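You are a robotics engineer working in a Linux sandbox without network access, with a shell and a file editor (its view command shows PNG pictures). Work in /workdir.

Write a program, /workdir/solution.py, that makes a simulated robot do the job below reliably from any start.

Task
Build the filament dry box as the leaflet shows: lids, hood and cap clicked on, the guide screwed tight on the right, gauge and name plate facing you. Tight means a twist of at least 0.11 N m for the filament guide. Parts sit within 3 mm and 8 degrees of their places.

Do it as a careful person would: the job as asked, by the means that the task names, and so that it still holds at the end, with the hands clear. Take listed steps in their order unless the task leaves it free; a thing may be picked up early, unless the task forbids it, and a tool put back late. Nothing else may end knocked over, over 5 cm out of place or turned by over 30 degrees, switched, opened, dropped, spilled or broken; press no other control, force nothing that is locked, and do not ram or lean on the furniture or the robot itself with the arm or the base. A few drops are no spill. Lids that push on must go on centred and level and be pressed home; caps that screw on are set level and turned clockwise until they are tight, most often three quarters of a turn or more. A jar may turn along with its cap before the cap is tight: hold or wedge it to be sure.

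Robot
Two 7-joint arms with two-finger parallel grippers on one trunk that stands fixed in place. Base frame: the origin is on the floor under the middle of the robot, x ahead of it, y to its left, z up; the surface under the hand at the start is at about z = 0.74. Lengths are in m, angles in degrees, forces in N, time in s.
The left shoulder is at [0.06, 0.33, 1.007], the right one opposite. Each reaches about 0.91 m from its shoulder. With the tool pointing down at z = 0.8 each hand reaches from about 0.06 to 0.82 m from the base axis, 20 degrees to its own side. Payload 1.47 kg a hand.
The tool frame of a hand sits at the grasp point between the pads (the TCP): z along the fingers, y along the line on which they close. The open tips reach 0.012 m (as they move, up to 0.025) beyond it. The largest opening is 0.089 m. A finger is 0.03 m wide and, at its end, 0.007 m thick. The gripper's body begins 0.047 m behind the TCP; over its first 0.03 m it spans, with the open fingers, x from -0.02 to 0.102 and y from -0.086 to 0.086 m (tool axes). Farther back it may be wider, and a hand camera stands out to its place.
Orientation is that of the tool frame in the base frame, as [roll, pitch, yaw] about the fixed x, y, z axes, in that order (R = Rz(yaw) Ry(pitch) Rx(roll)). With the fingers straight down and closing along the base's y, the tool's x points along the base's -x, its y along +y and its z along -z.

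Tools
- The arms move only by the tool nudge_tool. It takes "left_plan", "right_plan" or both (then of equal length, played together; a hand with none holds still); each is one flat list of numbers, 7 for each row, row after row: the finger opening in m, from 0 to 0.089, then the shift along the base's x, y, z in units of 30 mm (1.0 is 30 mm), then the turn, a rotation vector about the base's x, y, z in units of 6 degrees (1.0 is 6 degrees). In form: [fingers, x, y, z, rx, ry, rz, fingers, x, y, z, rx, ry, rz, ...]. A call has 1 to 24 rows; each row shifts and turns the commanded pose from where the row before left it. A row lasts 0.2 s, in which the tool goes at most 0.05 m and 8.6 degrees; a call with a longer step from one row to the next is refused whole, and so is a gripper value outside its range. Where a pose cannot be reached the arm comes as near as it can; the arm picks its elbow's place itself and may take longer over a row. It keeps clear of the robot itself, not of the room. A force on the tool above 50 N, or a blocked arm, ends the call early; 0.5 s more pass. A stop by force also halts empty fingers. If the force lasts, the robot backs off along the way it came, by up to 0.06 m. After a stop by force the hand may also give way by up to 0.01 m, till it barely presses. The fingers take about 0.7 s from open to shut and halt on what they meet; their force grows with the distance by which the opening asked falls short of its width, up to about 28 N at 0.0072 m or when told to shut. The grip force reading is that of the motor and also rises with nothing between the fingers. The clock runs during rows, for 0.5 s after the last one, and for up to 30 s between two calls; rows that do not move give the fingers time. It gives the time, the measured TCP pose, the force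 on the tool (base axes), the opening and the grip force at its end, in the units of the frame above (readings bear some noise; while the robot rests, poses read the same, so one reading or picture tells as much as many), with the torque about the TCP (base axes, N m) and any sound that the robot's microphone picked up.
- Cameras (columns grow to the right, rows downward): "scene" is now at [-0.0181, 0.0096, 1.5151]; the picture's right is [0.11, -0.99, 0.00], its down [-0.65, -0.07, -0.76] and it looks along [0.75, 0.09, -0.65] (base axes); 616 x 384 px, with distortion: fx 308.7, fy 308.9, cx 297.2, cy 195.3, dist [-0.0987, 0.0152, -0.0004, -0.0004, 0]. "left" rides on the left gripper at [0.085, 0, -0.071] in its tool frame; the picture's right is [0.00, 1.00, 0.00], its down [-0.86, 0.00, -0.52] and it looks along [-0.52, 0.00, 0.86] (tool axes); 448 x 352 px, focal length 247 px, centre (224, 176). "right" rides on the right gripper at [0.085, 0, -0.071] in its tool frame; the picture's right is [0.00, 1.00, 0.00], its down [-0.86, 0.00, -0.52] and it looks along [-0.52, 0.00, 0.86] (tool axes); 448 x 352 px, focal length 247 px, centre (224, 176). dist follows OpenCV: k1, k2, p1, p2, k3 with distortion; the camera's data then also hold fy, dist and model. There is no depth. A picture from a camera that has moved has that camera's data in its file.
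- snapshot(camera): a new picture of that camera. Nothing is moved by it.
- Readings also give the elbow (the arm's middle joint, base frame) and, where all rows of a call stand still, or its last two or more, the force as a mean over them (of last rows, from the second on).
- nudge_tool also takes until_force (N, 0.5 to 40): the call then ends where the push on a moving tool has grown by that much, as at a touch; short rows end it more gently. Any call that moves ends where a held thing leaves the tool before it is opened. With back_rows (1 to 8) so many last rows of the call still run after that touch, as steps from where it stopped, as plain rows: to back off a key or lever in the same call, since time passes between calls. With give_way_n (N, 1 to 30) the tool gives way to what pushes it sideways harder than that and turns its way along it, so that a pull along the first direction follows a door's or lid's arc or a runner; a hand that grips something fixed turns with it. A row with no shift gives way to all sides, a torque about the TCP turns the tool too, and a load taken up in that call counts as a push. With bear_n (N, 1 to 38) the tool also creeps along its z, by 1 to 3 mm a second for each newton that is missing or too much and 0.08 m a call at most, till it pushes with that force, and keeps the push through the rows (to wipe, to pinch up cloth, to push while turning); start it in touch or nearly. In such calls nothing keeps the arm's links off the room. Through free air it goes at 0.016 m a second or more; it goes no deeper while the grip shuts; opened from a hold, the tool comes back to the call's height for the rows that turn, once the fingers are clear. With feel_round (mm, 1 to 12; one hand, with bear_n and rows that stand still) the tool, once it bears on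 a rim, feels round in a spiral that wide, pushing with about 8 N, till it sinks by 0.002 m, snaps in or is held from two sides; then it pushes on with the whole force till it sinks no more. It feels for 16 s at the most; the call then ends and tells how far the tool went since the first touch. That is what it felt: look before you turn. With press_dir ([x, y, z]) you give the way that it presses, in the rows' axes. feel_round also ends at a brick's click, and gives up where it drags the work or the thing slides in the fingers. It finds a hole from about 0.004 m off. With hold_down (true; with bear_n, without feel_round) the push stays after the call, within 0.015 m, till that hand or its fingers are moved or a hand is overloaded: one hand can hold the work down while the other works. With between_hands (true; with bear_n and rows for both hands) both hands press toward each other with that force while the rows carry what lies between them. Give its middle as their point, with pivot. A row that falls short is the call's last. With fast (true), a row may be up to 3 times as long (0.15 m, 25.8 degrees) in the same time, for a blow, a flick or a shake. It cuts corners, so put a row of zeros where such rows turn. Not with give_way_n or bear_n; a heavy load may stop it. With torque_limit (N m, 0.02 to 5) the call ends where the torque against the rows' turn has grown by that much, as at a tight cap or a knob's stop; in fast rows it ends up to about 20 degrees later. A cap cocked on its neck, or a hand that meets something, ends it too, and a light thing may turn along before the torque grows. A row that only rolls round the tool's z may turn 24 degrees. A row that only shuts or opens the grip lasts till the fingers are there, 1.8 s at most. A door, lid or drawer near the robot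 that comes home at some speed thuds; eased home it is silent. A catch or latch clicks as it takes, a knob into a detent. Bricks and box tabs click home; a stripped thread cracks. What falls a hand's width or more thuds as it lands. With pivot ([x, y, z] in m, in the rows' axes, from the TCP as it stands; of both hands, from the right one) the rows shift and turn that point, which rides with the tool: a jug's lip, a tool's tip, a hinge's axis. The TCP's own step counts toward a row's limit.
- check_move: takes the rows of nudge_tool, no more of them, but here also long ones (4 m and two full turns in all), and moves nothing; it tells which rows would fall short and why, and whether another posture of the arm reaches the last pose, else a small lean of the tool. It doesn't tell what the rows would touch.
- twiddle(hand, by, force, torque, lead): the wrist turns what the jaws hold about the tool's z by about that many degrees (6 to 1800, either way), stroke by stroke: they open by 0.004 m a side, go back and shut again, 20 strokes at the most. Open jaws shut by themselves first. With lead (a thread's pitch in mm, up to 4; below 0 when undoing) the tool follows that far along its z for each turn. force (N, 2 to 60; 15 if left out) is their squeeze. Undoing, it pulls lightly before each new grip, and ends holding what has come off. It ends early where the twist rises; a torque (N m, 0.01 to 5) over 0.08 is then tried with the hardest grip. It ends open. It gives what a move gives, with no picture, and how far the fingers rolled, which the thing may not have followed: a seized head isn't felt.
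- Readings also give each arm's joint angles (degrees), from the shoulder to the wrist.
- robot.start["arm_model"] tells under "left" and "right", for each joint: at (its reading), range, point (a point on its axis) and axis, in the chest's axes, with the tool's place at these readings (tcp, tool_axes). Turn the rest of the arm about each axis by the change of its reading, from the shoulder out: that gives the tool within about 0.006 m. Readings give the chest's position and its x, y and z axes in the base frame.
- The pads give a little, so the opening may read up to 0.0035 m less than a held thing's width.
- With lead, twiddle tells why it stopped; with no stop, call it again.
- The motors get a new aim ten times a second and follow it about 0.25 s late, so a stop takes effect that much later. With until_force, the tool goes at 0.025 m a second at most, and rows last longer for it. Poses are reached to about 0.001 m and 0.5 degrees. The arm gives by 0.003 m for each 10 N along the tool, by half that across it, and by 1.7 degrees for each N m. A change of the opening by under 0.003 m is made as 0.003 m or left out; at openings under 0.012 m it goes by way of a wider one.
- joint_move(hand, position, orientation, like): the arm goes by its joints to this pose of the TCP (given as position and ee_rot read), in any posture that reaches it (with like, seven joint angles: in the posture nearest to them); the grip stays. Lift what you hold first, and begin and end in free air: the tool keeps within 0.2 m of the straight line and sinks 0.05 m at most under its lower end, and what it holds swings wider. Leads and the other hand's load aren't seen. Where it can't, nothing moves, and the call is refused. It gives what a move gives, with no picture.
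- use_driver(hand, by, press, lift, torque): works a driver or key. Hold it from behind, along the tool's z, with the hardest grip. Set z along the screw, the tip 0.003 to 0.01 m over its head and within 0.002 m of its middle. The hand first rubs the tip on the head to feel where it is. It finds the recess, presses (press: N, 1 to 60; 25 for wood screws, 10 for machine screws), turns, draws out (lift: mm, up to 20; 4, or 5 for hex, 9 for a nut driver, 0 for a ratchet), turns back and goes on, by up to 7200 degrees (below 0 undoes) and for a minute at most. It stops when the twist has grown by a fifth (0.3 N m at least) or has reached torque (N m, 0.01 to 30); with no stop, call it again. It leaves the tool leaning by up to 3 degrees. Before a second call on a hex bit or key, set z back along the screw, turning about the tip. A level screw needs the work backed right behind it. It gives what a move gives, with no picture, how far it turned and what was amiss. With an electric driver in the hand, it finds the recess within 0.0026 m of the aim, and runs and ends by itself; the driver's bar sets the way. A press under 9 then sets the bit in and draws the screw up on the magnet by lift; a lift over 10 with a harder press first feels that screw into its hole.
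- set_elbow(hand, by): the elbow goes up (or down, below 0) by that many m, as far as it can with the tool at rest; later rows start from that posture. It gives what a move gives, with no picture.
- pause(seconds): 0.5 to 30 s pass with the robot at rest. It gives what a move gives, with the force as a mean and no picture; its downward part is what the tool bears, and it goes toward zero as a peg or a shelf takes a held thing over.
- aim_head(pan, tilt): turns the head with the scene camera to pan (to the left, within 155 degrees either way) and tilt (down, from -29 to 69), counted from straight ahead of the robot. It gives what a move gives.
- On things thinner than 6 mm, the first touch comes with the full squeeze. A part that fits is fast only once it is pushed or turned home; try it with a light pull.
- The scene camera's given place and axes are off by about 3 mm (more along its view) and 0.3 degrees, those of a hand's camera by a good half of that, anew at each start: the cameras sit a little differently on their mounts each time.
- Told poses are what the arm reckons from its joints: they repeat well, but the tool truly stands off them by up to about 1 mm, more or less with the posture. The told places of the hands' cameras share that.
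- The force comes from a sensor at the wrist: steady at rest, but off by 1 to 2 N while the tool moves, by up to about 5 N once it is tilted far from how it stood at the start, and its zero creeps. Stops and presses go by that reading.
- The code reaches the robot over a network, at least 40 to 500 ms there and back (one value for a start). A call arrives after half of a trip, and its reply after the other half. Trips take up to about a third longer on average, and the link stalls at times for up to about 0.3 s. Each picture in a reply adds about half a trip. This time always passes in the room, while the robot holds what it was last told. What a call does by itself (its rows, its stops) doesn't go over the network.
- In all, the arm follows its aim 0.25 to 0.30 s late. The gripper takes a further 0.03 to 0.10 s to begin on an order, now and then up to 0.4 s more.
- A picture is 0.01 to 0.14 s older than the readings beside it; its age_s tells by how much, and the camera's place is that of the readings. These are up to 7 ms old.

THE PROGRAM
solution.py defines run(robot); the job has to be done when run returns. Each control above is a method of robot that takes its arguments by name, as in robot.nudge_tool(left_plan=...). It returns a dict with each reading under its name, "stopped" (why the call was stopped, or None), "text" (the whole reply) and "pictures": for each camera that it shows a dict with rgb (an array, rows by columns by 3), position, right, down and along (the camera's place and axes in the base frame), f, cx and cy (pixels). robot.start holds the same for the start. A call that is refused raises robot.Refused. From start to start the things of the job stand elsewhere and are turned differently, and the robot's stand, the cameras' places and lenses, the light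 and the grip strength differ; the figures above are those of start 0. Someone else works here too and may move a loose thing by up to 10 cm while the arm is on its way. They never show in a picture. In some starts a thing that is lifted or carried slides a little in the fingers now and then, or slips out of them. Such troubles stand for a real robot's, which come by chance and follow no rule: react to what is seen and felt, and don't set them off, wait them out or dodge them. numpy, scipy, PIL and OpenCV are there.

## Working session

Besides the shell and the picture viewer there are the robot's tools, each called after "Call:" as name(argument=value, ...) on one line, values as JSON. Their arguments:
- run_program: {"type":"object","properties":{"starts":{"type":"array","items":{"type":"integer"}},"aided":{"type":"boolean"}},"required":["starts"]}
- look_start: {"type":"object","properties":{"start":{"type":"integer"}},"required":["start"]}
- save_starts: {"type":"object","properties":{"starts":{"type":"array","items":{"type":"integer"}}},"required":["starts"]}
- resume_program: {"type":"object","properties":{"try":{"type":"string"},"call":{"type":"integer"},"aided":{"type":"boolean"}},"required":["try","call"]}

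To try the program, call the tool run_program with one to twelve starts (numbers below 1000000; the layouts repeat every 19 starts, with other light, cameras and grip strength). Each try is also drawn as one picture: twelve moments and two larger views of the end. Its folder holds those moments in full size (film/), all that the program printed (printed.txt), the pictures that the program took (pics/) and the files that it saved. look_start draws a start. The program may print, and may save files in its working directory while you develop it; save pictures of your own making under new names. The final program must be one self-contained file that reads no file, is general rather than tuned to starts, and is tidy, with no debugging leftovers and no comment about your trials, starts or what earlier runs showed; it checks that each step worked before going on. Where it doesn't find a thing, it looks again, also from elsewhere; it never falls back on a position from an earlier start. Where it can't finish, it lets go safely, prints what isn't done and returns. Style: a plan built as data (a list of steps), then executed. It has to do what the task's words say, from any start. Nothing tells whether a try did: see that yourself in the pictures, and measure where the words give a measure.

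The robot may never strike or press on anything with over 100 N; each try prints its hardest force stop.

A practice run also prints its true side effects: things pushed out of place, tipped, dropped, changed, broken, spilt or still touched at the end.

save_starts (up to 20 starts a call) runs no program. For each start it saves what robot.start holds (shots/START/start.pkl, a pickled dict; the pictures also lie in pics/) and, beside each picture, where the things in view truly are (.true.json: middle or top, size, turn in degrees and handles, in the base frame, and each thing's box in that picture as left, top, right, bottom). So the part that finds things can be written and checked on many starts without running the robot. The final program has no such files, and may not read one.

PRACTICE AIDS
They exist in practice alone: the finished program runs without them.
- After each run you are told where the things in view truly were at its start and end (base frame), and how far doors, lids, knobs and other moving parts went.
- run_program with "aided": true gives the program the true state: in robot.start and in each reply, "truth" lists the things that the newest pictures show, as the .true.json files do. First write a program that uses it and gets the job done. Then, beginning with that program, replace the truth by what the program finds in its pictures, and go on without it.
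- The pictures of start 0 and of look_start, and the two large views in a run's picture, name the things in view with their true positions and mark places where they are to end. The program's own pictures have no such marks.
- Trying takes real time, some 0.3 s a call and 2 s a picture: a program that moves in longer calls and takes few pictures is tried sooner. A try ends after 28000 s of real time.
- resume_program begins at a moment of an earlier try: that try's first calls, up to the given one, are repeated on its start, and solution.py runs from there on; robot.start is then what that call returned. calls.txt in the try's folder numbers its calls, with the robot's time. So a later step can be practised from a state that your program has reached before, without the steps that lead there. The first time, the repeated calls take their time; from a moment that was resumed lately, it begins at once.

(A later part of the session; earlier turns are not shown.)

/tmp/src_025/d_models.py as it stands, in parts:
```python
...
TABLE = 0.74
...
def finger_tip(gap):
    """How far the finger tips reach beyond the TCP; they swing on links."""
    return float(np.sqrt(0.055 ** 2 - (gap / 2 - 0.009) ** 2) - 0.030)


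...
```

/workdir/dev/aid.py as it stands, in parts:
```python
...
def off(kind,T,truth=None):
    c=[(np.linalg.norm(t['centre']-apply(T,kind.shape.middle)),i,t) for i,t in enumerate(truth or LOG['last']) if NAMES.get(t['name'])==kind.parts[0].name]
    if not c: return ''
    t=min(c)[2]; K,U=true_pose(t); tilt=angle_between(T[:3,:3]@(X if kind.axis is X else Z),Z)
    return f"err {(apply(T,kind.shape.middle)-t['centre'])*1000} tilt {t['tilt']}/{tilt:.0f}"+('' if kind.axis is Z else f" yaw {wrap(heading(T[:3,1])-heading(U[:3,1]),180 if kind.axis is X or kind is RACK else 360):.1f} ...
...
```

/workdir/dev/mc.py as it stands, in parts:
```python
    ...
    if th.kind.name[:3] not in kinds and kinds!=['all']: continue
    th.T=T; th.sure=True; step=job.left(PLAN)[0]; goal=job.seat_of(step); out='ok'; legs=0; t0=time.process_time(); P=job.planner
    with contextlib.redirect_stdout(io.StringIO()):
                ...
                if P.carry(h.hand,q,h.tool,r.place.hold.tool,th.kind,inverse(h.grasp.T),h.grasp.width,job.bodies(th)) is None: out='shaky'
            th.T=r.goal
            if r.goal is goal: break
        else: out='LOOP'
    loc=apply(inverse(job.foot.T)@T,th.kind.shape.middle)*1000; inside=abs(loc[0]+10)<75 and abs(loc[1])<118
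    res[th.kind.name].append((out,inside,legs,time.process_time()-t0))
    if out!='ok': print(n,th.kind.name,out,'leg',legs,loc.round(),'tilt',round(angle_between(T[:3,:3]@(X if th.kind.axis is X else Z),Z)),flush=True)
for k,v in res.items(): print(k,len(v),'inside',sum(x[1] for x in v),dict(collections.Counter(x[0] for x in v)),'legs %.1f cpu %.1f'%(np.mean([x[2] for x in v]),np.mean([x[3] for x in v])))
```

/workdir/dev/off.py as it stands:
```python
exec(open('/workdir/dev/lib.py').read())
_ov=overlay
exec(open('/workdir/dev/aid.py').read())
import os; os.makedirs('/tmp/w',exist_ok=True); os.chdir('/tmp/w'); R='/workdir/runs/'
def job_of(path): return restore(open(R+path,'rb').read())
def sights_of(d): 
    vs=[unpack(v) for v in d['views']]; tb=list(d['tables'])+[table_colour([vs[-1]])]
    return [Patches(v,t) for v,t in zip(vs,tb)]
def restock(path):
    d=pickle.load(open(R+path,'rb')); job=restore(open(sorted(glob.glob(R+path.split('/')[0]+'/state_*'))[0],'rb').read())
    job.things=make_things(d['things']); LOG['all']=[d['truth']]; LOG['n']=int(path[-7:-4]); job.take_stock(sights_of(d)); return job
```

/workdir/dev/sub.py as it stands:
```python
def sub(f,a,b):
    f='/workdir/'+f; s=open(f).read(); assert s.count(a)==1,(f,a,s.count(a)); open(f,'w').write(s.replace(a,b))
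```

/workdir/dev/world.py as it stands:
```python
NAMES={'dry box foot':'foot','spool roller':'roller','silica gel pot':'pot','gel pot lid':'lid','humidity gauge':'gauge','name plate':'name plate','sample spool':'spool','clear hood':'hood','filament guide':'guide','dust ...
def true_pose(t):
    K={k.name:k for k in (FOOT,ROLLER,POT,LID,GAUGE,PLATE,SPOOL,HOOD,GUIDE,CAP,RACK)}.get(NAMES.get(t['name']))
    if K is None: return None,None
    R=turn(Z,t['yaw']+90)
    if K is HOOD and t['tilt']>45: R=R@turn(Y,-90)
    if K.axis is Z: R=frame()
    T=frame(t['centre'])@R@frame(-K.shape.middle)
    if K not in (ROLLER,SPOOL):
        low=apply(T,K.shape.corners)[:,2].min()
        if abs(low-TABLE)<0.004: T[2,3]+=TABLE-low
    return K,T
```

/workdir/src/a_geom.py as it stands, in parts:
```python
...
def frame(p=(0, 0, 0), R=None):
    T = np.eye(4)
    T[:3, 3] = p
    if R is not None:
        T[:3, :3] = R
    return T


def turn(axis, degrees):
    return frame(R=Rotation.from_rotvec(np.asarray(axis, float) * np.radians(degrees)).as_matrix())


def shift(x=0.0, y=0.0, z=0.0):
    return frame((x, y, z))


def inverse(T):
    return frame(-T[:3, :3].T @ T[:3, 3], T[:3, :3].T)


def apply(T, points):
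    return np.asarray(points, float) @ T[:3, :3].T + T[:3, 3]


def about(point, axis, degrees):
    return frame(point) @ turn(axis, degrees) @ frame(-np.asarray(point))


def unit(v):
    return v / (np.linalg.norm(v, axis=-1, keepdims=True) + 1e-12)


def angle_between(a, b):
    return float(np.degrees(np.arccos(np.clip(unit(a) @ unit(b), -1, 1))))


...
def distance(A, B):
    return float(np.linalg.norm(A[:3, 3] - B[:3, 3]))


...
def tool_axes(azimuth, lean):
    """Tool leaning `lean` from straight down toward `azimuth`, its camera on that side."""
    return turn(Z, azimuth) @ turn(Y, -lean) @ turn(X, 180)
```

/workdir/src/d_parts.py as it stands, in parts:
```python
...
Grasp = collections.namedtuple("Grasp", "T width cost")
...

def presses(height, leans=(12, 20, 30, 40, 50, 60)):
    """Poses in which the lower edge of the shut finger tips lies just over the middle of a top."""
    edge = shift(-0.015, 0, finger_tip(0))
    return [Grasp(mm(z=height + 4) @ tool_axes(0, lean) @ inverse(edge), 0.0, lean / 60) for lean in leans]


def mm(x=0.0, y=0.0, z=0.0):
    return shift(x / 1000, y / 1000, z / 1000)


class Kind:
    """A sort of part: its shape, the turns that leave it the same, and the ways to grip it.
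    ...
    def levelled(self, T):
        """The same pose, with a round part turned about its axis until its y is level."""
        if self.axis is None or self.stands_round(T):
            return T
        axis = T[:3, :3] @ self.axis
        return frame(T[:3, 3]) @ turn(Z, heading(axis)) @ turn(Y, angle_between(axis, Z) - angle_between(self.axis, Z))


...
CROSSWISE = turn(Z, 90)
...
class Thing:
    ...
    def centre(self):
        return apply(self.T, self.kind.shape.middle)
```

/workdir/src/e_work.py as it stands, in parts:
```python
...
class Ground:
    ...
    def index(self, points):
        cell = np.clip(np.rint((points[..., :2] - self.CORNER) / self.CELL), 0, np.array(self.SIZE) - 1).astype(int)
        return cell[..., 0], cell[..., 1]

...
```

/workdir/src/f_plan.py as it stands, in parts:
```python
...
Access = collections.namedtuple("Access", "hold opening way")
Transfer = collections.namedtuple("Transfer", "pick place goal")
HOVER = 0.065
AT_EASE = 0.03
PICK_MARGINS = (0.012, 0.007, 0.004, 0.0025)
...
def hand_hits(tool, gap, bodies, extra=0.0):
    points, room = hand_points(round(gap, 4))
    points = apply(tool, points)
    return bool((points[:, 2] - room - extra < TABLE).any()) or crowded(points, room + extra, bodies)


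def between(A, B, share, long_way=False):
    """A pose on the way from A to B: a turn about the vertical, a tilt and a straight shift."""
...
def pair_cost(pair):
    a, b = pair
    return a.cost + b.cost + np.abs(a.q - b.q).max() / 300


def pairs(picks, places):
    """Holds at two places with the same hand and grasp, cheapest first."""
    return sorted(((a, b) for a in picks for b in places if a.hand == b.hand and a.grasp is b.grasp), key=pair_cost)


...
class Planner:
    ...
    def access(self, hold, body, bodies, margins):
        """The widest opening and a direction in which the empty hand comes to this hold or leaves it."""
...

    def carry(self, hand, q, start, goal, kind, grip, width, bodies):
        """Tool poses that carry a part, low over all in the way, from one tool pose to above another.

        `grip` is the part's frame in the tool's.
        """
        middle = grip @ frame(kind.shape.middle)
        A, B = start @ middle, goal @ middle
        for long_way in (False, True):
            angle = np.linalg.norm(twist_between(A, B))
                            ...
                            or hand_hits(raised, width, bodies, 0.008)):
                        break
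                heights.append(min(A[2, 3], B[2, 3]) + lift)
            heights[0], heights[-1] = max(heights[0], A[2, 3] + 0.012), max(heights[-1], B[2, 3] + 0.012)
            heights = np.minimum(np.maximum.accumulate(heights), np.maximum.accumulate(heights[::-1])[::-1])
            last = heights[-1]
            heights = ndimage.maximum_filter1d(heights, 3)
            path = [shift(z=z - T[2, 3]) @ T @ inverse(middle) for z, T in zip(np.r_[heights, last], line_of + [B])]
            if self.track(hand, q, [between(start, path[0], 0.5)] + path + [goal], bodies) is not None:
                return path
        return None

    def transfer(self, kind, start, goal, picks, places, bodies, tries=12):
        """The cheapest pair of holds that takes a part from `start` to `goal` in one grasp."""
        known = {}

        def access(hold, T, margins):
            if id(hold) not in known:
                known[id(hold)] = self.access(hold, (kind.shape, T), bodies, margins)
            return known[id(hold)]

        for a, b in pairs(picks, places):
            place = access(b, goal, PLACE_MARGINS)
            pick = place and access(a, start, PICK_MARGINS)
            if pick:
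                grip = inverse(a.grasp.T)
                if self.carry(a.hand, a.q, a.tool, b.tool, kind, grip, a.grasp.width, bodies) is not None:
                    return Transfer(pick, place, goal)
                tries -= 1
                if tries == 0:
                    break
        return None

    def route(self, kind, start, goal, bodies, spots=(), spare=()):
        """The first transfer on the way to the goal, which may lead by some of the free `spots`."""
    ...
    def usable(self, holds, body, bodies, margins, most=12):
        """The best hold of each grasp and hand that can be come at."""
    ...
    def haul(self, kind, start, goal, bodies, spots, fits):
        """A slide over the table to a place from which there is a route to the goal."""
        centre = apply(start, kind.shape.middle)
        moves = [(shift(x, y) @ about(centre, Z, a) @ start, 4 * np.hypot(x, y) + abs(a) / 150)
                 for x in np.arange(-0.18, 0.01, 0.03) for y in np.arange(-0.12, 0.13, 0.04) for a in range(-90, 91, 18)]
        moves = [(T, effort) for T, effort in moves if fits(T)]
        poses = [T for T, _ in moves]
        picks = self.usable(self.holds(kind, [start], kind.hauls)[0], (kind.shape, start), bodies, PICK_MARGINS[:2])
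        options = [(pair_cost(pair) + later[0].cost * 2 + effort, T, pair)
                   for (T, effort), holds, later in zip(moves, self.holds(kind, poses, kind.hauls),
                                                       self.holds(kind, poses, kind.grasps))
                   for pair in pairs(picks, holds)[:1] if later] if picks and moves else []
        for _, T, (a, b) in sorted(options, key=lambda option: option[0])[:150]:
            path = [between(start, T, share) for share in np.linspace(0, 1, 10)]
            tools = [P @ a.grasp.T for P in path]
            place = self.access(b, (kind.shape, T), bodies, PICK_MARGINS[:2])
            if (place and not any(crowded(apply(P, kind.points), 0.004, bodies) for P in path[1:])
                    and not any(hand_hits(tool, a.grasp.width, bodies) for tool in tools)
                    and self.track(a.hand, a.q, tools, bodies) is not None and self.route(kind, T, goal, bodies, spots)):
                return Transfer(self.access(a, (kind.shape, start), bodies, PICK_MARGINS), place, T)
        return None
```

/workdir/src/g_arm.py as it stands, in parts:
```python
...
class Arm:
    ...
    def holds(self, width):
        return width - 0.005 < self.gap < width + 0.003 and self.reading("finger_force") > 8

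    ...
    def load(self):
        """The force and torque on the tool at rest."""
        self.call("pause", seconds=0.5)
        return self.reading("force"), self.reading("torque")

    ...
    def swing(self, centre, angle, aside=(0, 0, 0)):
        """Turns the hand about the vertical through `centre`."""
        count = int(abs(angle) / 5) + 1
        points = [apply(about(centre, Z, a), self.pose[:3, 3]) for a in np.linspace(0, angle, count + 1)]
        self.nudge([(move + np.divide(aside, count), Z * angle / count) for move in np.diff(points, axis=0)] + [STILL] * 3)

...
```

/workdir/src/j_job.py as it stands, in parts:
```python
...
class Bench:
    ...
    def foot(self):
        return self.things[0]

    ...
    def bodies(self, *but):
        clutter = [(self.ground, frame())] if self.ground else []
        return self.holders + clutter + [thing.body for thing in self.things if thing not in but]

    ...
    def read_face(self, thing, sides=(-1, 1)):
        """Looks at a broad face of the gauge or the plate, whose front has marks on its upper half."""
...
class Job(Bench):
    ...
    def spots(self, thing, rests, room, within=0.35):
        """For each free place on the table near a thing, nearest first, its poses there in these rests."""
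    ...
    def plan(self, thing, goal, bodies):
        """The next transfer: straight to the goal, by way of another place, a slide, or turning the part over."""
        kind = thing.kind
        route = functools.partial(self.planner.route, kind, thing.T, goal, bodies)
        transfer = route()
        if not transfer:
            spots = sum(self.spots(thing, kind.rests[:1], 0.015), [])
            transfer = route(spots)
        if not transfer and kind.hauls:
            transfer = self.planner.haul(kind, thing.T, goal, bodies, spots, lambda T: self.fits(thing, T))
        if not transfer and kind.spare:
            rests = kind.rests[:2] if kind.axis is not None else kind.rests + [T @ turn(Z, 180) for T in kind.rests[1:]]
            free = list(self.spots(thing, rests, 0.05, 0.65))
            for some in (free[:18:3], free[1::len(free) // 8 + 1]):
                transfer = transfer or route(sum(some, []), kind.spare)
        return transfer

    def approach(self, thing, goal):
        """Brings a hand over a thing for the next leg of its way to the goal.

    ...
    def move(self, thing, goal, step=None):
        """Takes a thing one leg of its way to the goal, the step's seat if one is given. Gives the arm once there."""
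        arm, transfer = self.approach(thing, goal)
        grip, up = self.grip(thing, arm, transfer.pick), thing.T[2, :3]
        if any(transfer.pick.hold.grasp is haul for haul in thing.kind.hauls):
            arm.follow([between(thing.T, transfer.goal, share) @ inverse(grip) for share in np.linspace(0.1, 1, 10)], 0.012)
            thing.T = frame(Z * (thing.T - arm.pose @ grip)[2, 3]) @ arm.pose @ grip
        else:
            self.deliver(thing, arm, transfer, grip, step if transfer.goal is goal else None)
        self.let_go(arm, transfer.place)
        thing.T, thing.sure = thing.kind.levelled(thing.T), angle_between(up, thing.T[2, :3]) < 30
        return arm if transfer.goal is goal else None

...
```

```bash
cd /workdir; cat dev/aid.py; cat dev/res.sh dev/build.sh; cat dev/lib.py | head -30; ls runs | tail -20
```

```text
# ================================================================ development aids
import pickle,time,sys,traceback,base64,zlib,types
np.set_printoptions(precision=1,suppress=True,linewidth=200)
LOG=dict(n=0,last=[],t=0,all=[],h='left',fits=[],drop=None,finds=[]); KINDS_BY={k.name:k for k in INVENTORY}; SAVE=True
def bright(im,g=0.6): return (255*(np.clip(im,0,255)/255.)**g).astype(np.uint8)
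def overlay(view,items,pad=12,others=(),g=0.6,size=300):
    pts=[view.project(apply(T,o.points)) for o,T in ((Outline(view,shape,T,others),T) for shape,T in items) if len(o.points)]
    uv=np.vstack(pts) if pts else np.array([[0,0],[447,351]])
    a=np.maximum(uv.min(0)-pad,0).astype(int); b=np.minimum(uv.max(0)+pad,view.rgb.shape[1::-1]).astype(int); zoom=size/max(b-a)
    im=cv2.resize(bright(view.rgb[a[1]:b[1],a[0]:b[0],::-1],g),None,fx=zoom,fy=zoom,interpolation=cv2.INTER_CUBIC)
    for u in (uv-a+0.5)*zoom-0.5: cv2.circle(im,(int(u[0]*16),int(u[1]*16)),11,(255,0,255),-1,cv2.LINE_AA,4)
    return im
class Spy:
    def __init__(s,r): s._r=r; s.start=r.start; s.Refused=r.Refused; LOG['last']=r.start.get('truth',[])
    def __getattr__(s,name):
        def f(**k):
            fake=False
            if LOG['drop'] is not None and name=='nudge_tool':
                key=[a for a in k if a.endswith('_plan')][0]; rows=np.reshape(k[key],(-1,7)); i=min(int(LOG['drop']*(len(rows)-3)),len(rows)-3); LOG['drop']=None
                rows=rows[:i+4]; rows[i:,0]=min(OPEN,rows[0,0]+0.03); k[key]=rows.ravel().tolist(); fake=True; LOG['arm'].opening=rows[-1,0]
            LOG['n']+=1; r=getattr(s._r,name)(**k)
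            if fake: r={**r,'stopped':'FAKE DROP'}
            if name=='snapshot': LOG['last']=r.get('truth',[]); LOG['all']=(LOG['all']+[LOG['last']])[-11:]; return r
            h=k.get('hand') or ('left' if 'left_plan' in k else 'right' if 'right_plan' in k else None); LOG['t']=r['time_s']
            st=('STOP' if 'as much as was asked' in r['stopped'] else '!!'+r['stopped'][:200]) if r['stopped'] else ''
            if h: LOG['h']=h
            h=LOG.get('h','left')
            print(f"   #{LOG['n']} {name[:5]} {h[0]} t{r['time_s']:.0f} p",np.array(r[h+'_position'])*1000,'F',r[h+'_force'],'M',r[h+'_torque'],'g',r[h+'_finger_gap'],r[h+'_finger_force'],st,'HEARD '+str(r['heard']) if 'heard' in r else '','q',np.round(r[h+'_joint angles']).astype(int))
            return r
        return f
def off(kind,T,truth=None):
    c=[(np.linalg.norm(t['centre']-apply(T,kind.shape.middle)),i,t) for i,t in enumerate(truth or LOG['last']) if NAMES.get(t['name'])==kind.parts[0].name]
    if not c: return ''
    t=min(c)[2]; K,U=true_pose(t); tilt=angle_between(T[:3,:3]@(X if kind.axis is X else Z),Z)
    return f"err {(apply(T,kind.shape.middle)-t['centre'])*1000} tilt {t['tilt']}/{tilt:.0f}"+('' if kind.axis is Z else f" yaw {wrap(heading(T[:3,1])-heading(U[:3,1]),180 if kind.axis is X or kind is RACK else 360):.1f}")
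def pack(v): return dict(rgb=np.clip(np.rint(v.rgb),0,255).astype(np.uint8),T=v.T,K=v.K,dist=v.dist,fingers=[(max(s.T[1,3]-s.half[1] for s in sh.solids[::4])*2,T) for sh,T in v.blockers])
def world(job): return [(t.kind.name,t.T,{a:b for a,b in t.__dict__.items() if a not in('kind','T')}) for t in job.things]
def around(cls,name):
    def deco(f):
        g=getattr(cls,name); setattr(cls,name,lambda self,*a,**k:f(types.MethodType(g,self),self,*a,**k))
    return deco
@around(Fitter,'best')
def _(g,self): fit=g(); LOG['fits']=LOG['fits'][-1:]+[fit]; return fit
def seen(self,what,thing,arm,view,fit,ref,extra=''):
    n=LOG['n']; k=thing.kind; T=fit.plain if what=='locate' else fit.T
    print(f" #{n} {what} {k.name} moved",(T[:3,3]-ref[:3,3])*1000,twist_between(ref,T),f"s{fit.score:.2f}/{fit.share:.2f} L{likeness([self.sight(thing,arm,view)],k.shape,T):.2f}",off(k,T),extra)
    cv2.imwrite(f'{n:03d}_{what}_{k.name[:4]}.jpg',overlay(view,[(k.shape,T)],others=self.bodies(thing) if what=='locate' else ()))
    if SAVE: pickle.dump(dict(view=pack(view),pose=T,ref=ref,truth=LOG['last'],things=world(self),i=self.things.index(thing),table=arm.table),open(f'{n:03d}_{what}_{k.name[:4]}.pkl','wb'))
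@around(Bench,'locate')
def _(g,self,thing,arm,view,*a,**k):
    try: return g(thing,arm,view,*a,**k)
    finally: seen(self,'locate',thing,arm,view,LOG['fits'][-1],thing.T)
@around(Bench,'locate_held')
def _(g,self,thing,arm,view,grip):
    r=g(thing,arm,view,grip); slid=LOG['fits'][-1].T is thing.T
    seen(self,'held',thing,arm,view,LOG['fits'][-1 if slid else -2],arm.pose@grip,'SLID' if slid else ''); return r
@around(Job,'plan')
def _(g,self,thing,goal,bodies):
    t=time.process_time(); r=g(thing,goal,bodies); k=thing.kind; t=time.process_time()-t
    if not r: print(f" #{LOG['n']} plan {k.name} NONE cpu {t:.0f}",thing.centre*1000); save_state(self); return r
    h=r.pick.hold; print(f" #{LOG['n']} plan {k.name} {h.hand[0]}{[x is h.grasp for x in k.grasps+k.spare+list(k.hauls)].index(True)} lean {angle_between(h.tool[:3,2],-Z):.0f}/{angle_between(r.place.hold.tool[:3,2],-Z):.0f} open {r.pick.opening:.3f}/{r.place.opening:.3f} q",h.q.round().astype(int),'to',r.goal[:3,3]*1000,'' if r.goal is goal else f'VIA tilt {angle_between(r.goal[:3,2],Z):.0f}',f'cpu {t:.0f}'); return r
@around(Arm,'lower')
def _(g,self,*a,**k): r=g(*a,**k); print(f" #{LOG['n']} down left {r*1000:.1f}"); return r
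@around(Job,'confirm')
def _(g,self,thing,arm,step):
    try: return g(thing,arm,step)
    finally: print(f" #{LOG['n']} result {thing.kind.name}",(inverse(self.foot.T)@thing.T)[:3,3]*1000,thing.seat)
@around(Bench,'read_face')
def _(g,self,thing,*a,**k):
    T=thing.T; g(thing,*a,**k); print(f" #{LOG['n']} face {thing.kind.name} marked {thing.faced} turned",twist_between(T,thing.T),off(thing.kind,thing.T))
@around(Search,'best')
def _(g,self,count):
    LOG['sights']=self.sights
    for T in g(count): print(f" #{LOG['n']} found {self.kind.name} m0",apply(T,self.kind.shape.middle)*1000,off(self.kind,T,sum(LOG['all'][-len(self.sights):],[]))); yield T
def tables(job,sights): return [job.arms['left'].table if s.hand=='left' else job.arms['right'].table for s in sights if hasattr(s,'hand')]
@around(Patches,'__init__')
def _(g,self,view,table): g(view,table); self.table=table
@around(Bench,'examine')
def _(g,self,thing):
    print(f" #{LOG['n']} examine {thing.kind.name}"); ref=thing.T; LOG['sights']=[]
    try: g(thing)
    finally:
        S=LOG['sights']; n=LOG['n']
        if S:
            pickle.dump(dict(views=[pack(s.view) for s in S],tables=[s.table for s in S],truth=sum(LOG['all'][-len(S):],[]),things=world(self),i=self.things.index(thing),ref=ref),open(f'exam_{n:03d}_{thing.kind.name[:4]}.pkl','wb'))
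            ims=[overlay(s.view,[(thing.kind.shape,thing.T)],20,self.bodies(thing),size=200) for s in S]
            cv2.imwrite(f'exam_{n:03d}_{thing.kind.name[:4]}.jpg',np.hstack([cv2.copyMakeBorder(i,0,201-i.shape[0],0,201-i.shape[1],0) for i in ims]))
@around(Bench,'take_stock')
def _(g,self,sights):
    pickle.dump(dict(views=[pack(s.view) for s in sights],tables=[s.table for s in sights],truth=sum(LOG['all'],[]),things=world(self)),open(f'survey_{LOG["n"]:03d}.pkl','wb'))
    t=time.process_time(); before=[x for x in self.things if x.seat]; g(sights)
    print(f" #{LOG['n']} stock cpu {time.process_time()-t:.0f} foot",off(FOOT,self.foot.T,sum(LOG['all'],[])),'unsure',[x.kind.name for x in self.things if not x.sure and not x.seat],*['UNSEATED '+x.kind.name for x in before if x not in self.things],*['MISSING '+k.name for k,c in INVENTORY.items() if sum(x.kind is k for x in self.things)<c])
def stepped(g,self,step):
    self.arms['left'].load(); print('==',step.action,step.kind.name,LOG['n'],LOG['t'],f'cpu {time.process_time():.0f}'); save_state(self); return g(step)
for _n in ('place','click','screw'): around(Job,_n)(stepped)
@around(Arm,'tighten')
def _(g,self,*a):
    r=g(*a); print('  stroke turned %.0f twist %.3f'%r,'zero',['%.2f'%a[3](x)[3] for x in np.linspace(0,a[1],5)])
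    if globals().pop('FAKE_JAM',0): return r[0],0.3
    return r
def save_state(job):
    st={a:b for a,b in job.robot.start.items() if a!='truth'}; st['pictures']={}
    open(f'state_{LOG["n"]:03d}.pkl','wb').write(zlib.compress(pickle.dumps(dict(start=st,n=LOG['n'],things=world(job),fx=[T for _,T in job.holders],ground=job.ground.__dict__,surveys=job.surveys,lost=job.lids_lost,arms={h:(a.mount,a.opening,a.table) for h,a in job.arms.items()}))))
def make_things(L):
    out=[]
    for n,T,*r in L:
        T=frame(T[:3,3],Rotation.from_matrix(T[:3,:3]).as_matrix()); t=Thing(KINDS_BY[n],T,True); out.append(t)
        if len(r)==1: t.__dict__.update(r[0])
        else: t.seat,t.fast=r[:2]; t.faced|=r[2]
    return out
def restore(blob,robot=None):
    d=pickle.loads(zlib.decompress(blob)); robot=robot or types.SimpleNamespace(start={}); now=robot.start; robot.start=d['start']; LOG['n']=globals().get('STATE_N',d['n'])
    job=Job(robot); job.arms['left'].state.update(now); job.surveys=d['surveys']; job.lids_lost=d.get('lost',0); job.things=make_things(d['things'])
    job.ground=Ground.__new__(Ground); job.ground.__dict__.update(d['ground']); job.holders=[(SPOOL_HOLDER,T) for T in d['fx']]
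    for h,(m,o,t) in d['arms'].items(): job.arms[h].mount,job.arms[h].opening,job.arms[h].table=m,o,t
    return job
def main(job):
    job.carry_out(PLAN); left=job.left(PLAN); print('LEFT',[(s.action,s.kind.name) for s in left]); print('LEFT',len(left),file=sys.__stdout__)
def run(robot):
    out=sys.stdout; sys.stdout=open('log.txt','w',buffering=1); robot=Spy(robot)
    try:
        if 'STATE' in globals():
            job=restore(base64.b64decode(STATE),robot)
            if not globals().get('RESURVEY'): job.survey=lambda:job.__dict__.pop('survey'); job.back_off=lambda:job.__dict__.pop('back_off')
        else: job=Job(robot)
        main(job)
    except Exception: traceback.print_exc(file=sys.stdout); print(traceback.format_exc()[-300:],file=out)
    finally: sys.stdout=out
#!/bin/bash
# res.sh main state.pkl
cd /workdir; dev/build.sh $1; echo "STATE='$(base64 -w0 $2)'" >> solution.py
#!/bin/bash
cd /workdir
if [ -n "$1" ]; then cat src/*.py dev/world.py dev/aid.py "$@" > solution.py; else cat src/*.py > solution.py; fi
python3 -m py_compile solution.py && wc -l solution.py
import glob,pickle,json,sys,time
sys.path.insert(0,'/workdir/dev')
for _f in sorted(glob.glob('/workdir/src/*.py')): exec(compile(open(_f).read(),_f,'exec'))
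from sheet import sheet
from cam import start,truth
np.set_printoptions(precision=2,suppress=True,linewidth=170)
def bright(im,g=0.6): return (255*(np.clip(im,0,255)/255.)**g).astype(np.uint8)
def tool_of(r,h): return frame(r[h+'_position'],Rotation.from_euler('xyz',r[h+'_ee_rot'],degrees=True).as_matrix())
def overlay(view,items,zoom=4,pad=12,others=(),g=0.6,size=None):
    pts=[]
    for shape,T in items:
        o=Outline(view,shape,T,others)
        if len(o.points): pts.append(view.project(apply(T,o.points)))
    uv=np.vstack(pts) if pts else np.array([[0,0],[447,351]])
    a=np.maximum(uv.min(0)-pad,0).astype(int); b=np.minimum(uv.max(0)+pad,view.rgb.shape[1::-1]).astype(int)
    if size: zoom=size/max(b-a)
    im=cv2.resize(bright(view.rgb[a[1]:b[1],a[0]:b[0],::-1],g),None,fx=zoom,fy=zoom,interpolation=cv2.INTER_CUBIC)
    for u in (uv-a+0.5)*zoom-0.5: cv2.circle(im,(int(u[0]*16),int(u[1]*16)),14,(255,0,255),-1,cv2.LINE_AA,4)
    return im
def calib_dims(build,p0,obs,free=None,sig=1.5,rounds=(2,1.5,1,1,0.8,0.8),verbose=True):
    """obs: list of [view,T,freedoms,others(,arg)]; fits dims p (mm) and each pose."""
    names=list(p0); p=dict(p0); free=free or names
    tot=[np.zeros(len(o[2])) for o in obs]; T0=[o[1] for o in obs]
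    for width in rounds:
        nd=len(free); N=nd+sum(len(o[2]) for o in obs); H=np.zeros((N,N)); g=np.zeros(N); k=nd; stats=[]
        for i,o in enumerate(obs):
            v,T,fr,oth=o[:4]; arg=o[4:]; sh=build(p,*arg); moves=[f(apply(T0[i],sh.middle)) for f in fr]
            T=T0[i]
            for m,u in zip(moves,tot[i]): T=m(u)@T
            o[1]=T
048_start180
048_start181
048_start182
049_start177
049_start181
050_start177
051_start181
051_start183
051_start184
051_start185
051_start186
051_start187
051_start188
051_start189
051_start190
051_start191
051_start192
052_start186
052_start190
053_start186
```

```bash
cd /workdir; cat > dev/odd.py <<'E'
def odd_pinches(shape, T):
    """Grasps across any solid of a part that lies at T, from all upper sides, be it with just a corner of the pads."""
    for solid in shape.solids:
        diameters = [turn(Z, a) for a in range(0, 180, 15 if solid.is_round else 90)]
        for at in diameters + [turn(X, 90)]:
            across, half, along = np.abs(at[:3, :3].T) @ solid.half
            if solid.is_round:
                across, half, along = (0, solid.half[0], along) if at[2, 2] > 0.5 else (0.7 * across, half, 0.7 * along)
            at = T @ solid.T @ at
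            if abs(at[2, 1]) > 0.6 or half > 0.04:
                continue
            spans = [np.unique([-span, 0, span]) if span > 0.003 else [0] for span in (across - 0.002, along - 0.002)]
            level = frame(R=np.c_[unit(np.cross(at[:3, 1], Z)), at[:3, 1], unit(Z - at[2, 1] * at[:3, 1])])
            for x, z, side, lean, aside, deep in itertools.product(*spans, (0, 180), range(-45, 61, 15), (0, -12, 12), (7, 3)):
                tool = frame(apply(at, (x, 0, z))) @ level @ tool_axes(side, lean) @ shift(aside / 1000, 0, deep / 1000 - finger_tip(2 * half))
                lever = distance(frame(apply(at, (x, 0, z))), T @ frame(shape.middle))
                yield Grasp(inverse(T) @ tool, 2 * half, 4 / deep + abs(aside) / 30 + 40 * lever)
E
cat > dev/mc2.py <<'E'
"""mc2.py indices: are there odd grasps?"""
exec(open('/workdir/dev/off.py').read()); exec(open('/workdir/dev/odd.py').read())
import io; only=list(map(int,sys.argv[1:])); save_state=lambda job:0
D=pickle.load(open('/tmp/drops.pkl','rb'))
for n,(s,i,T) in enumerate(D):
    if n not in only: continue
    job=job_of(s); th=job.things[i]; th.T=T; k=th.kind; P=job.planner; B=job.bodies(th); t0=time.process_time()
    G=list(odd_pinches(k.shape,T)); t1=time.process_time()
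    free=[g for g in G if not hand_hits(T@g.T,g.width+0.005,B+[th.body])]; t2=time.process_time()
    picks=P.holds(Kind(k.name,k.shape),[T],free)[0] if free else []
    us=P.usable(picks,(k.shape,T),B,PICK_MARGINS,10)
    loc=apply(inverse(job.foot.T)@T,k.shape.middle)*1000
    print(n,k.name,loc.round(),'x %.2f'%th.centre[0],'G',len(G),'free',len(free),'reach',len(picks),'usable',len(us),'cost',[round(h.grasp.cost,1) for h in us[:2]],'cpu %.0f %.0f %.0f'%(t1-t0,t2-t1,time.process_time()-t2),flush=True)
E
export OMP_NUM_THREADS=1
(python3 dev/mc2.py 2 4 7 14 15 18 24 29 31 32 33 34 37 41 46 50 54 56 58 60 62 63 66 71 77 84 96 98 99 101 107 109 113 > /tmp/a.txt 2>&1 &
python3 dev/mc2.py 116 120 122 135 155 158 159 161 162 163 164 165 168 169 170 171 174 175 176 181 182 183 185 186 189 191 193 194 208 213 217 > /tmp/b.txt 2>&1; wait); cat /tmp/a.txt /tmp/b.txt
```

```text
2 roller [-101. -157.   14.] x 0.61 G 6528 free 36 reach 59 usable 10 cost [0.6, 1.0] cpu 0 2 0
4 roller [-63. 132.  14.] x 0.65 G 6528 free 153 reach 195 usable 10 cost [0.6, 0.6] cpu 0 4 0
7 roller [-117.  213.   14.] x 0.64 G 6528 free 67 reach 67 usable 10 cost [1.3, 1.0] cpu 0 1 0
14 roller [-42.  -0.  26.] x 0.72 G 6528 free 182 reach 214 usable 10 cost [1.0, 1.0] cpu 0 14 0
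15 roller [-87.  26.  18.] x 0.62 G 6528 free 142 reach 204 usable 10 cost [1.0, 1.0] cpu 0 9 0
18 roller [-137.  -39.   14.] x 0.52 G 6528 free 56 reach 104 usable 10 cost [1.0, 1.6] cpu 0 5 0
24 roller [-105.   34.   17.] x 0.66 G 6528 free 59 reach 71 usable 10 cost [1.6, 2.0] cpu 0 7 0
29 roller [-89.  27.  14.] x 0.67 G 6528 free 44 reach 62 usable 10 cost [1.0, 1.3] cpu 0 7 0
31 roller [ -9. -32.  24.] x 0.65 G 6528 free 27 reach 36 usable 10 cost [1.3, 1.7] cpu 0 13 0
32 roller [-20. -15.  24.] x 0.74 G 6528 free 145 reach 66 usable 10 cost [2.0, 2.0] cpu 0 12 0
33 roller [-41. -15.  26.] x 0.62 G 6528 free 270 reach 448 usable 10 cost [0.6, 0.6] cpu 0 13 0
34 roller [ -35. -238.   14.] x 0.68 G 6528 free 17 reach 15 usable 10 cost [2.0, 2.3] cpu 0 3 0
37 roller [-43. -15.  26.] x 0.67 G 6528 free 295 reach 378 usable 10 cost [0.6, 0.6] cpu 0 13 0
41 pot [127.  36.  15.] x 0.84 G 4992 free 1 reach 1 usable 1 cost [2.2] cpu 0 1 0
46 pot [ -1. 134.  15.] x 0.66 G 4992 free 9 reach 18 usable 10 cost [1.1, 1.1] cpu 0 3 0
50 pot [-25.  82.  30.] x 0.68 G 4992 free 337 reach 336 usable 10 cost [0.7, 0.7] cpu 0 8 0
54 pot [-119. -114.   20.] x 0.54 G 5760 free 975 reach 1699 usable 10 cost [0.7, 0.7] cpu 0 3 1
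56 pot [-90. 101.  21.] x 0.72 G 5760 free 945 reach 948 usable 10 cost [0.7, 0.7] cpu 0 4 0
58 pot [-35. 152.  15.] x 0.77 G 4992 free 24 reach 0 usable 0 cost [] cpu 0 1 0
60 pot [-33. 174.  15.] x 0.63 G 4992 free 22 reach 43 usable 10 cost [1.3, 1.3] cpu 0 1 0
62 pot [-72. 172.  15.] x 0.74 G 4992 free 0 reach 0 usable 0 cost [] cpu 0 1 0
63 pot [32. -0. 26.] x 0.79 G 4992 free 3 reach 3 usable 3 cost [1.4, 2.2] cpu 0 2 0
66 pot [-33.  -4.  27.] x 0.73 G 4992 free 25 reach 16 usable 10 cost [2.2, 1.4] cpu 0 10 0
71 pot [  4. 100.  32.] x 0.71 G 4992 free 0 reach 0 usable 0 cost [] cpu 0 9 0
77 pot [-0.  0. 25.] x 0.66 G 4992 free 2 reach 0 usable 0 cost [] cpu 0 10 0
84 lid [-40. 133.   5.] x 0.77 G 4608 free 26 reach 0 usable 0 cost [] cpu 0 2 0
96 lid [-16.  13.  25.] x 0.69 G 3648 free 2 reach 2 usable 2 cost [1.1, 1.9] cpu 0 8 0
98 lid [-30.  -0.  15.] x 0.68 G 4608 free 0 reach 0 usable 0 cost [] cpu 0 8 0
99 lid [ -0. -55.  25.] x 0.66 G 3648 free 0 reach 0 usable 0 cost [] cpu 0 7 0
101 lid [-60. 135.  15.] x 0.70 G 3648 free 37 reach 65 usable 0 cost [] cpu 0 1 0
107 lid [-25. 126.   6.] x 0.68 G 4608 free 38 reach 35 usable 10 cost [0.7, 1.1] cpu 0 1 0
109 lid [ 0.  4. 15.] x 0.66 G 4608 free 0 reach 0 usable 0 cost [] cpu 0 7 0
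113 lid [-38. -67.  23.] x 0.77 G 4608 free 149 reach 92 usable 10 cost [1.0, 1.1] cpu 0 7 0
116 gauge [-15. -73.  30.] x 0.74 G 1728 free 37 reach 35 usable 10 cost [1.2, 1.5] cpu 0 3 0
120 gauge [-10. -73.  25.] x 0.65 G 1728 free 0 reach 0 usable 0 cost [] cpu 0 3 0
122 gauge [ -54. -117.   17.] x 0.61 G 864 free 123 reach 201 usable 10 cost [1.0, 1.0] cpu 0 1 0
135 gauge [  -2. -180.    7.] x 0.76 G 1728 free 101 reach 3 usable 3 cost [1.6, 2.4] cpu 0 1 0
155 name plate [-49. -46.  19.] x 0.61 G 576 free 18 reach 30 usable 10 cost [1.7, 1.7] cpu 0 1 0
158 name plate [-73. -56.  14.] x 0.64 G 576 free 17 reach 30 usable 10 cost [1.7, 1.7] cpu 0 0 0
159 name plate [-87. -94.  10.] x 0.57 G 576 free 26 reach 44 usable 10 cost [1.3, 1.3] cpu 0 0 0
161 name plate [-92. -28.   4.] x 0.67 G 576 free 0 reach 0 usable 0 cost [] cpu 0 0 0
162 name plate [-108.  -83.    4.] x 0.65 G 576 free 4 reach 0 usable 0 cost [] cpu 0 0 0
163 name plate [-87.  -1.   8.] x 0.62 G 576 free 20 reach 24 usable 10 cost [1.0, 1.0] cpu 0 0 0
164 name plate [ -97. -112.    4.] x 0.61 G 576 free 7 reach 0 usable 0 cost [] cpu 0 0 0
165 name plate [-106.  -54.    7.] x 0.65 G 576 free 22 reach 36 usable 10 cost [1.3, 1.7] cpu 0 0 0
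168 name plate [-84. -67.  11.] x 0.67 G 576 free 2 reach 3 usable 3 cost [1.3, 1.3] cpu 0 0 0
169 name plate [-105.   36.    4.] x 0.55 G 576 free 2 reach 0 usable 0 cost [] cpu 0 0 0
170 name plate [-62. -77.  18.] x 0.75 G 576 free 45 reach 36 usable 10 cost [1.0, 1.3] cpu 0 1 0
171 name plate [-98. -22.   4.] x 0.61 G 576 free 14 reach 0 usable 0 cost [] cpu 0 0 0
174 name plate [-83. -62.  11.] x 0.73 G 576 free 18 reach 17 usable 10 cost [1.3, 1.7] cpu 0 0 0
175 name plate [-91. -46.  10.] x 0.57 G 576 free 24 reach 35 usable 10 cost [1.3, 1.3] cpu 0 0 0
176 name plate [-141.  -45.    7.] x 0.57 G 576 free 19 reach 24 usable 10 cost [1.7, 1.7] cpu 0 0 0
181 name plate [-82. -60.   9.] x 0.73 G 576 free 15 reach 10 usable 10 cost [1.0, 1.7] cpu 0 0 0
182 name plate [-92. -58.   9.] x 0.72 G 576 free 23 reach 23 usable 10 cost [1.3, 1.7] cpu 0 0 0
183 name plate [-85. -61.   9.] x 0.72 G 576 free 16 reach 12 usable 10 cost [1.0, 1.7] cpu 0 0 0
185 name plate [-90. -58.  10.] x 0.57 G 576 free 30 reach 55 usable 10 cost [1.0, 1.0] cpu 0 0 0
186 name plate [-84. -41.  10.] x 0.68 G 576 free 8 reach 10 usable 10 cost [1.7, 1.7] cpu 0 0 0
189 name plate [-88. -40.   9.] x 0.62 G 576 free 28 reach 30 usable 10 cost [1.0, 1.0] cpu 0 0 0
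191 name plate [-144.  -54.    9.] x 0.62 G 576 free 16 reach 25 usable 10 cost [1.7, 1.7] cpu 0 0 0
193 name plate [-94. -78.   9.] x 0.67 G 576 free 31 reach 40 usable 10 cost [1.0, 1.7] cpu 0 0 0
194 guide [  22. -400.   13.] x 0.68 G 4224 free 17 reach 15 usable 10 cost [1.4, 1.4] cpu 0 1 0
208 cap [  17. -139.    9.] x 0.77 G 3648 free 17 reach 0 usable 0 cost [] cpu 0 1 0
213 cap [-93.  11.   9.] x 0.56 G 3648 free 34 reach 68 usable 0 cost [] cpu 0 2 0
217 cap [  57. -269.    9.] x 0.82 G 3648 free 457 reach 111 usable 10 cost [1.4, 1.4] cpu 0 0 0
```

```bash
cd /workdir; cat > /tmp/e1.py <<'E'
exec(open('/workdir/dev/sub.py').read())
sub('src/d_parts.py','''def presses(height''','''def spans(shape):
    """Frames whose y runs between two opposite faces of a small part, each with the half sizes of what lies between."""
    core = min(shape.solids, key=lambda solid: solid.half[0])
    if not core.is_round:
        return [(core.T @ R, np.abs(R[:3, :3].T) @ core.half) for R in (frame(), CROSSWISE, turn(X, 90))]
    end, length = 0.7 * core.half[0], np.abs(core.T[:3, 2]) @ (shape.high - shape.low)
    diameters = [(solid.T @ turn(Z, a), solid.half * [0, 1, 1]) for solid in shape.solids for a in range(0, 180, 15)]
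    return diameters + [(frame(shape.middle, core.T[:3, :3]) @ turn(X, 90), np.array([end, length / 2, end]))]


def odd_pinches(shape, T):
    """Grasps from all upper sides anywhere on a small part that lies at T, be it with just a corner of the pads."""
    for at, half in spans(shape):
        y, width = (T @ at)[:3, 1], 2 * half[1]
        level = frame(R=np.c_[unit(np.cross(y, Z)), y, unit(Z - y[2] * y)])
        ticks = [(-reach, 0, reach) if reach > 0.0015 else (0,) for reach in half * [1, 0, 1] - 0.002]
        for point in apply(at, list(itertools.product(*ticks))) if abs(y[2]) < 0.6 else ():
            for side, lean, aside, deep in itertools.product((0, 180), range(-45, 61, 15), (0, -12, 12), (7, 3)):
                tool = frame(apply(T, point)) @ level @ tool_axes(side, lean) @ mm(aside, 0, deep)
                yield Grasp(inverse(T) @ tool @ shift(z=-finger_tip(width)), width,
                            4 / deep + abs(aside) / 30 + 40 * np.linalg.norm(point - shape.middle))


def presses(height''')
sub('src/f_plan.py','''"pick place goal")''','''"pick place goal manner", defaults=["carry"])''')
sub('src/f_plan.py','''                return Transfer(self.access(a, (kind.shape, start), bodies, PICK_MARGINS), place, T)
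        return None
''','''                return Transfer(self.access(a, (kind.shape, start), bodies, PICK_MARGINS), place, T, "slide")
        return None

    def fish(self, kind, start, spots, bodies):
        """A transfer to the handiest of the spots by any grasp that there is room for, however slight."""
        body, plain = (kind.shape, start), Kind(kind.name, kind.shape)
        grasps = [grasp for grasp in odd_pinches(*body) if not hand_hits(start @ grasp.T, grasp.width + 0.005, bodies + [body])]
        picks = self.usable(self.holds(plain, [start], grasps)[0], body, bodies, PICK_MARGINS, 30)
        stops = zip(spots, self.holds(plain, spots, [hold.grasp for hold in picks])) if spots else ()
        options = [(pair_cost(pair) + distance(start, T), T, holds) for T, holds in stops for pair in pairs(picks, holds)[:1]]
        for _, T, holds in sorted(options, key=lambda option: option[0])[:20]:
            transfer = self.transfer(kind, start, T, picks, holds, bodies, 3)
            if transfer:
                return transfer._replace(manner="fish")
        return None
''')
sub('src/f_plan.py','''    def carry(self, hand, q, start, goal, kind, grip, width, bodies):''','''    def carry(self, hand, q, start, goal, kind, grip, width, bodies, least=0.01):''')
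sub('src/f_plan.py','''path + [goal], bodies) is not None:''','''path + [goal], bodies, least) is not None:''')
sub('src/f_plan.py','''grip, a.grasp.width, bodies) is not None:''','''grip, a.grasp.width, bodies, AT_EASE) is not None:''')
sub('src/j_job.py','''        """The next transfer: straight to the goal, by way of another place, a slide, or turning the part over."""''','''        """The next transfer: straight to the goal, by way of another place, a slide, or turning the part over.

        A part that has fallen where no usual grasp fits is first fished out, to be laid down just as it lies.
        """''')
sub('src/j_job.py','''                transfer = transfer or route(sum(some, []), kind.spare)
''','''                transfer = transfer or route(sum(some, []), kind.spare)
        if not transfer and thing.upset:
            rest = shift(*-thing.centre[:2], TABLE - apply(thing.T, kind.shape.corners)[:, 2].min()) @ thing.T
            transfer = self.planner.fish(kind, thing.T, sum(list(self.spots(thing, [rest], 0.05, 0.65))[1:30:3], []), bodies)
''')
sub('src/j_job.py','''        if any(transfer.pick.hold.grasp is haul for haul in thing.kind.hauls):''','''        if transfer.manner == "slide":''')
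sub('src/j_job.py','''        thing.T, thing.sure = thing.kind.levelled(thing.T), angle_between(up, thing.T[2, :3]) < 30
''','''        thing.T = thing.kind.levelled(thing.T)
        thing.sure = transfer.manner != "fish" and angle_between(up, ups) < 30
''')
E
grep -n "levelled" src/j_job.py
```

```text
404:        thing.T, thing.sure = thing.kind.levelled(thing.T), angle_between(up, thing.T[2, :3]) < 30
```

```bash
cd /workdir; python3 - <<'E'
s=open('/tmp/e1.py').read()
s=s.replace("""'''        thing.T = thing.kind.levelled(thing.T)
        thing.sure = transfer.manner != "fish" and angle_between(up, ups) < 30
''')""","""'''        thing.sure = transfer.manner != "fish" and angle_between(up, thing.T[2, :3]) < 30
        thing.T = thing.kind.levelled(thing.T)
''')
sub('src/j_job.py','''            if not thing.faced:
                self.read_face(thing)
            arm = self.move''','''            if not thing.faced:
                with contextlib.suppress(NoWay):
                    self.read_face(thing)
            arm = self.move''')
sub('dev/aid.py','''{[x is h.grasp for x in k.grasps+k.spare+list(k.hauls)].index(True)}''','''{([x is h.grasp for x in k.grasps+k.spare+list(k.hauls)]+[True]).index(True)} {r.manner} w{h.grasp.width*1000:.0f} c{h.grasp.cost:.1f}''')
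""")
exec(s)
E
python3 - <<'E'
s=open('/workdir/dev/mc.py').read()
s=s.replace("th.sure=True;","th.sure=th.upset=True; fished=0;")
s=s.replace("""            th.T=r.goal
""","""            th.T=r.goal
            if r.manner=='fish': fished+=1; th.T=settled(th.kind,r.goal)
""")
s=s.replace("""for n,(s,i,T) in""","""def settled(k,T):
    ups=[X,-X,Y,-Y,Z,-Z] if k.axis is None else ([k.axis,-k.axis] if k.axis is Z else [])+[unit(T[2,:3]-k.axis*(T[2,:3]@k.axis))]
    u=max(ups,key=lambda u:T[2,:3]@u); T=about(apply(T,k.shape.middle),swing(T[:3,:3]@u,Z),1)@T
    return k.levelled(shift(z=TABLE-apply(T,k.shape.corners)[:,2].min())@T)
for n,(s,i,T) in""",1)
s=s.replace("if out!='ok': print(n,th.kind.name,out,","if out!='ok' or fished>1: print(n,th.kind.name,out,'fished',fished,")
open('/workdir/dev/mc.py','w').write(s)
E
export OMP_NUM_THREADS=1
L="2 4 7 14 15 18 24 29 31 32 33 34 37 41 46 50 54 56 58 60 62 63 66 71 77 84 96 98 99 101 107 109 113 116 120 122 135 155 158 159 161 162 163 164 165 168 169 170 171 174 175 176 181 182 183 185 186 189 191 193 194 208 213 217 40 47 86 95 108 118 126 127 129 144 173 215"
(timeout 560 python3 dev/mc.py all 0/2 $L > /tmp/a.txt 2>&1 &
timeout 560 python3 dev/mc.py all 1/2 $L > /tmp/b.txt 2>&1; wait); cat /tmp/a.txt /tmp/b.txt
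```

```text
58 pot NONE fished 0 leg 1 [-35. 152.  15.] tilt 90
60 pot shaky fished 1 leg 4 [-33. 174.  15.] tilt 90
66 pot shaky fished 1 leg 4 [-33.  -4.  27.] tilt 84
84 lid NONE fished 0 leg 1 [-40. 133.   5.] tilt 0
86 lid shaky fished 0 leg 2 [-174.  350.    6.] tilt 178
98 lid NONE fished 0 leg 1 [-30.  -0.  15.] tilt 0
108 lid shaky fished 0 leg 2 [-34. 139.   6.] tilt 179
118 gauge shaky fished 0 leg 3 [ -33. -131.   16.] tilt 180
120 gauge NONE fished 0 leg 1 [-10. -73.  25.] tilt 90
208 cap NONE fished 0 leg 1 [  17. -139.    9.] tilt 90
roller 7 inside 2 {'ok': 7} legs 2.0 cpu 10.2
pot 9 inside 3 {'ok': 6, 'NONE': 1, 'shaky': 2} legs 3.2 cpu 19.5
lid 5 inside 2 {'NONE': 2, 'shaky': 2, 'ok': 1} legs 1.6 cpu 12.5
gauge 6 inside 3 {'ok': 4, 'shaky': 1, 'NONE': 1} legs 2.8 cpu 14.0
name plate 9 inside 5 {'ok': 9} legs 3.2 cpu 15.1
guide 1 inside 0 {'ok': 1} legs 2.0 cpu 18.1
cap 1 inside 0 {'NONE': 1} legs 1.0 cpu 3.7
15 roller LOOP fished 7 leg 7 [-87.  26.  18.] tilt 80
77 pot NONE fished 0 leg 1 [-0.  0. 25.] tilt 90
95 lid shaky fished 0 leg 2 [-36. 142.   6.] tilt 179
99 lid NONE fished 0 leg 1 [ -0. -55.  25.] tilt 90
107 lid shaky fished 1 leg 3 [-25. 126.   6.] tilt 179
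109 lid NONE fished 0 leg 1 [ 0.  4. 15.] tilt 180
```

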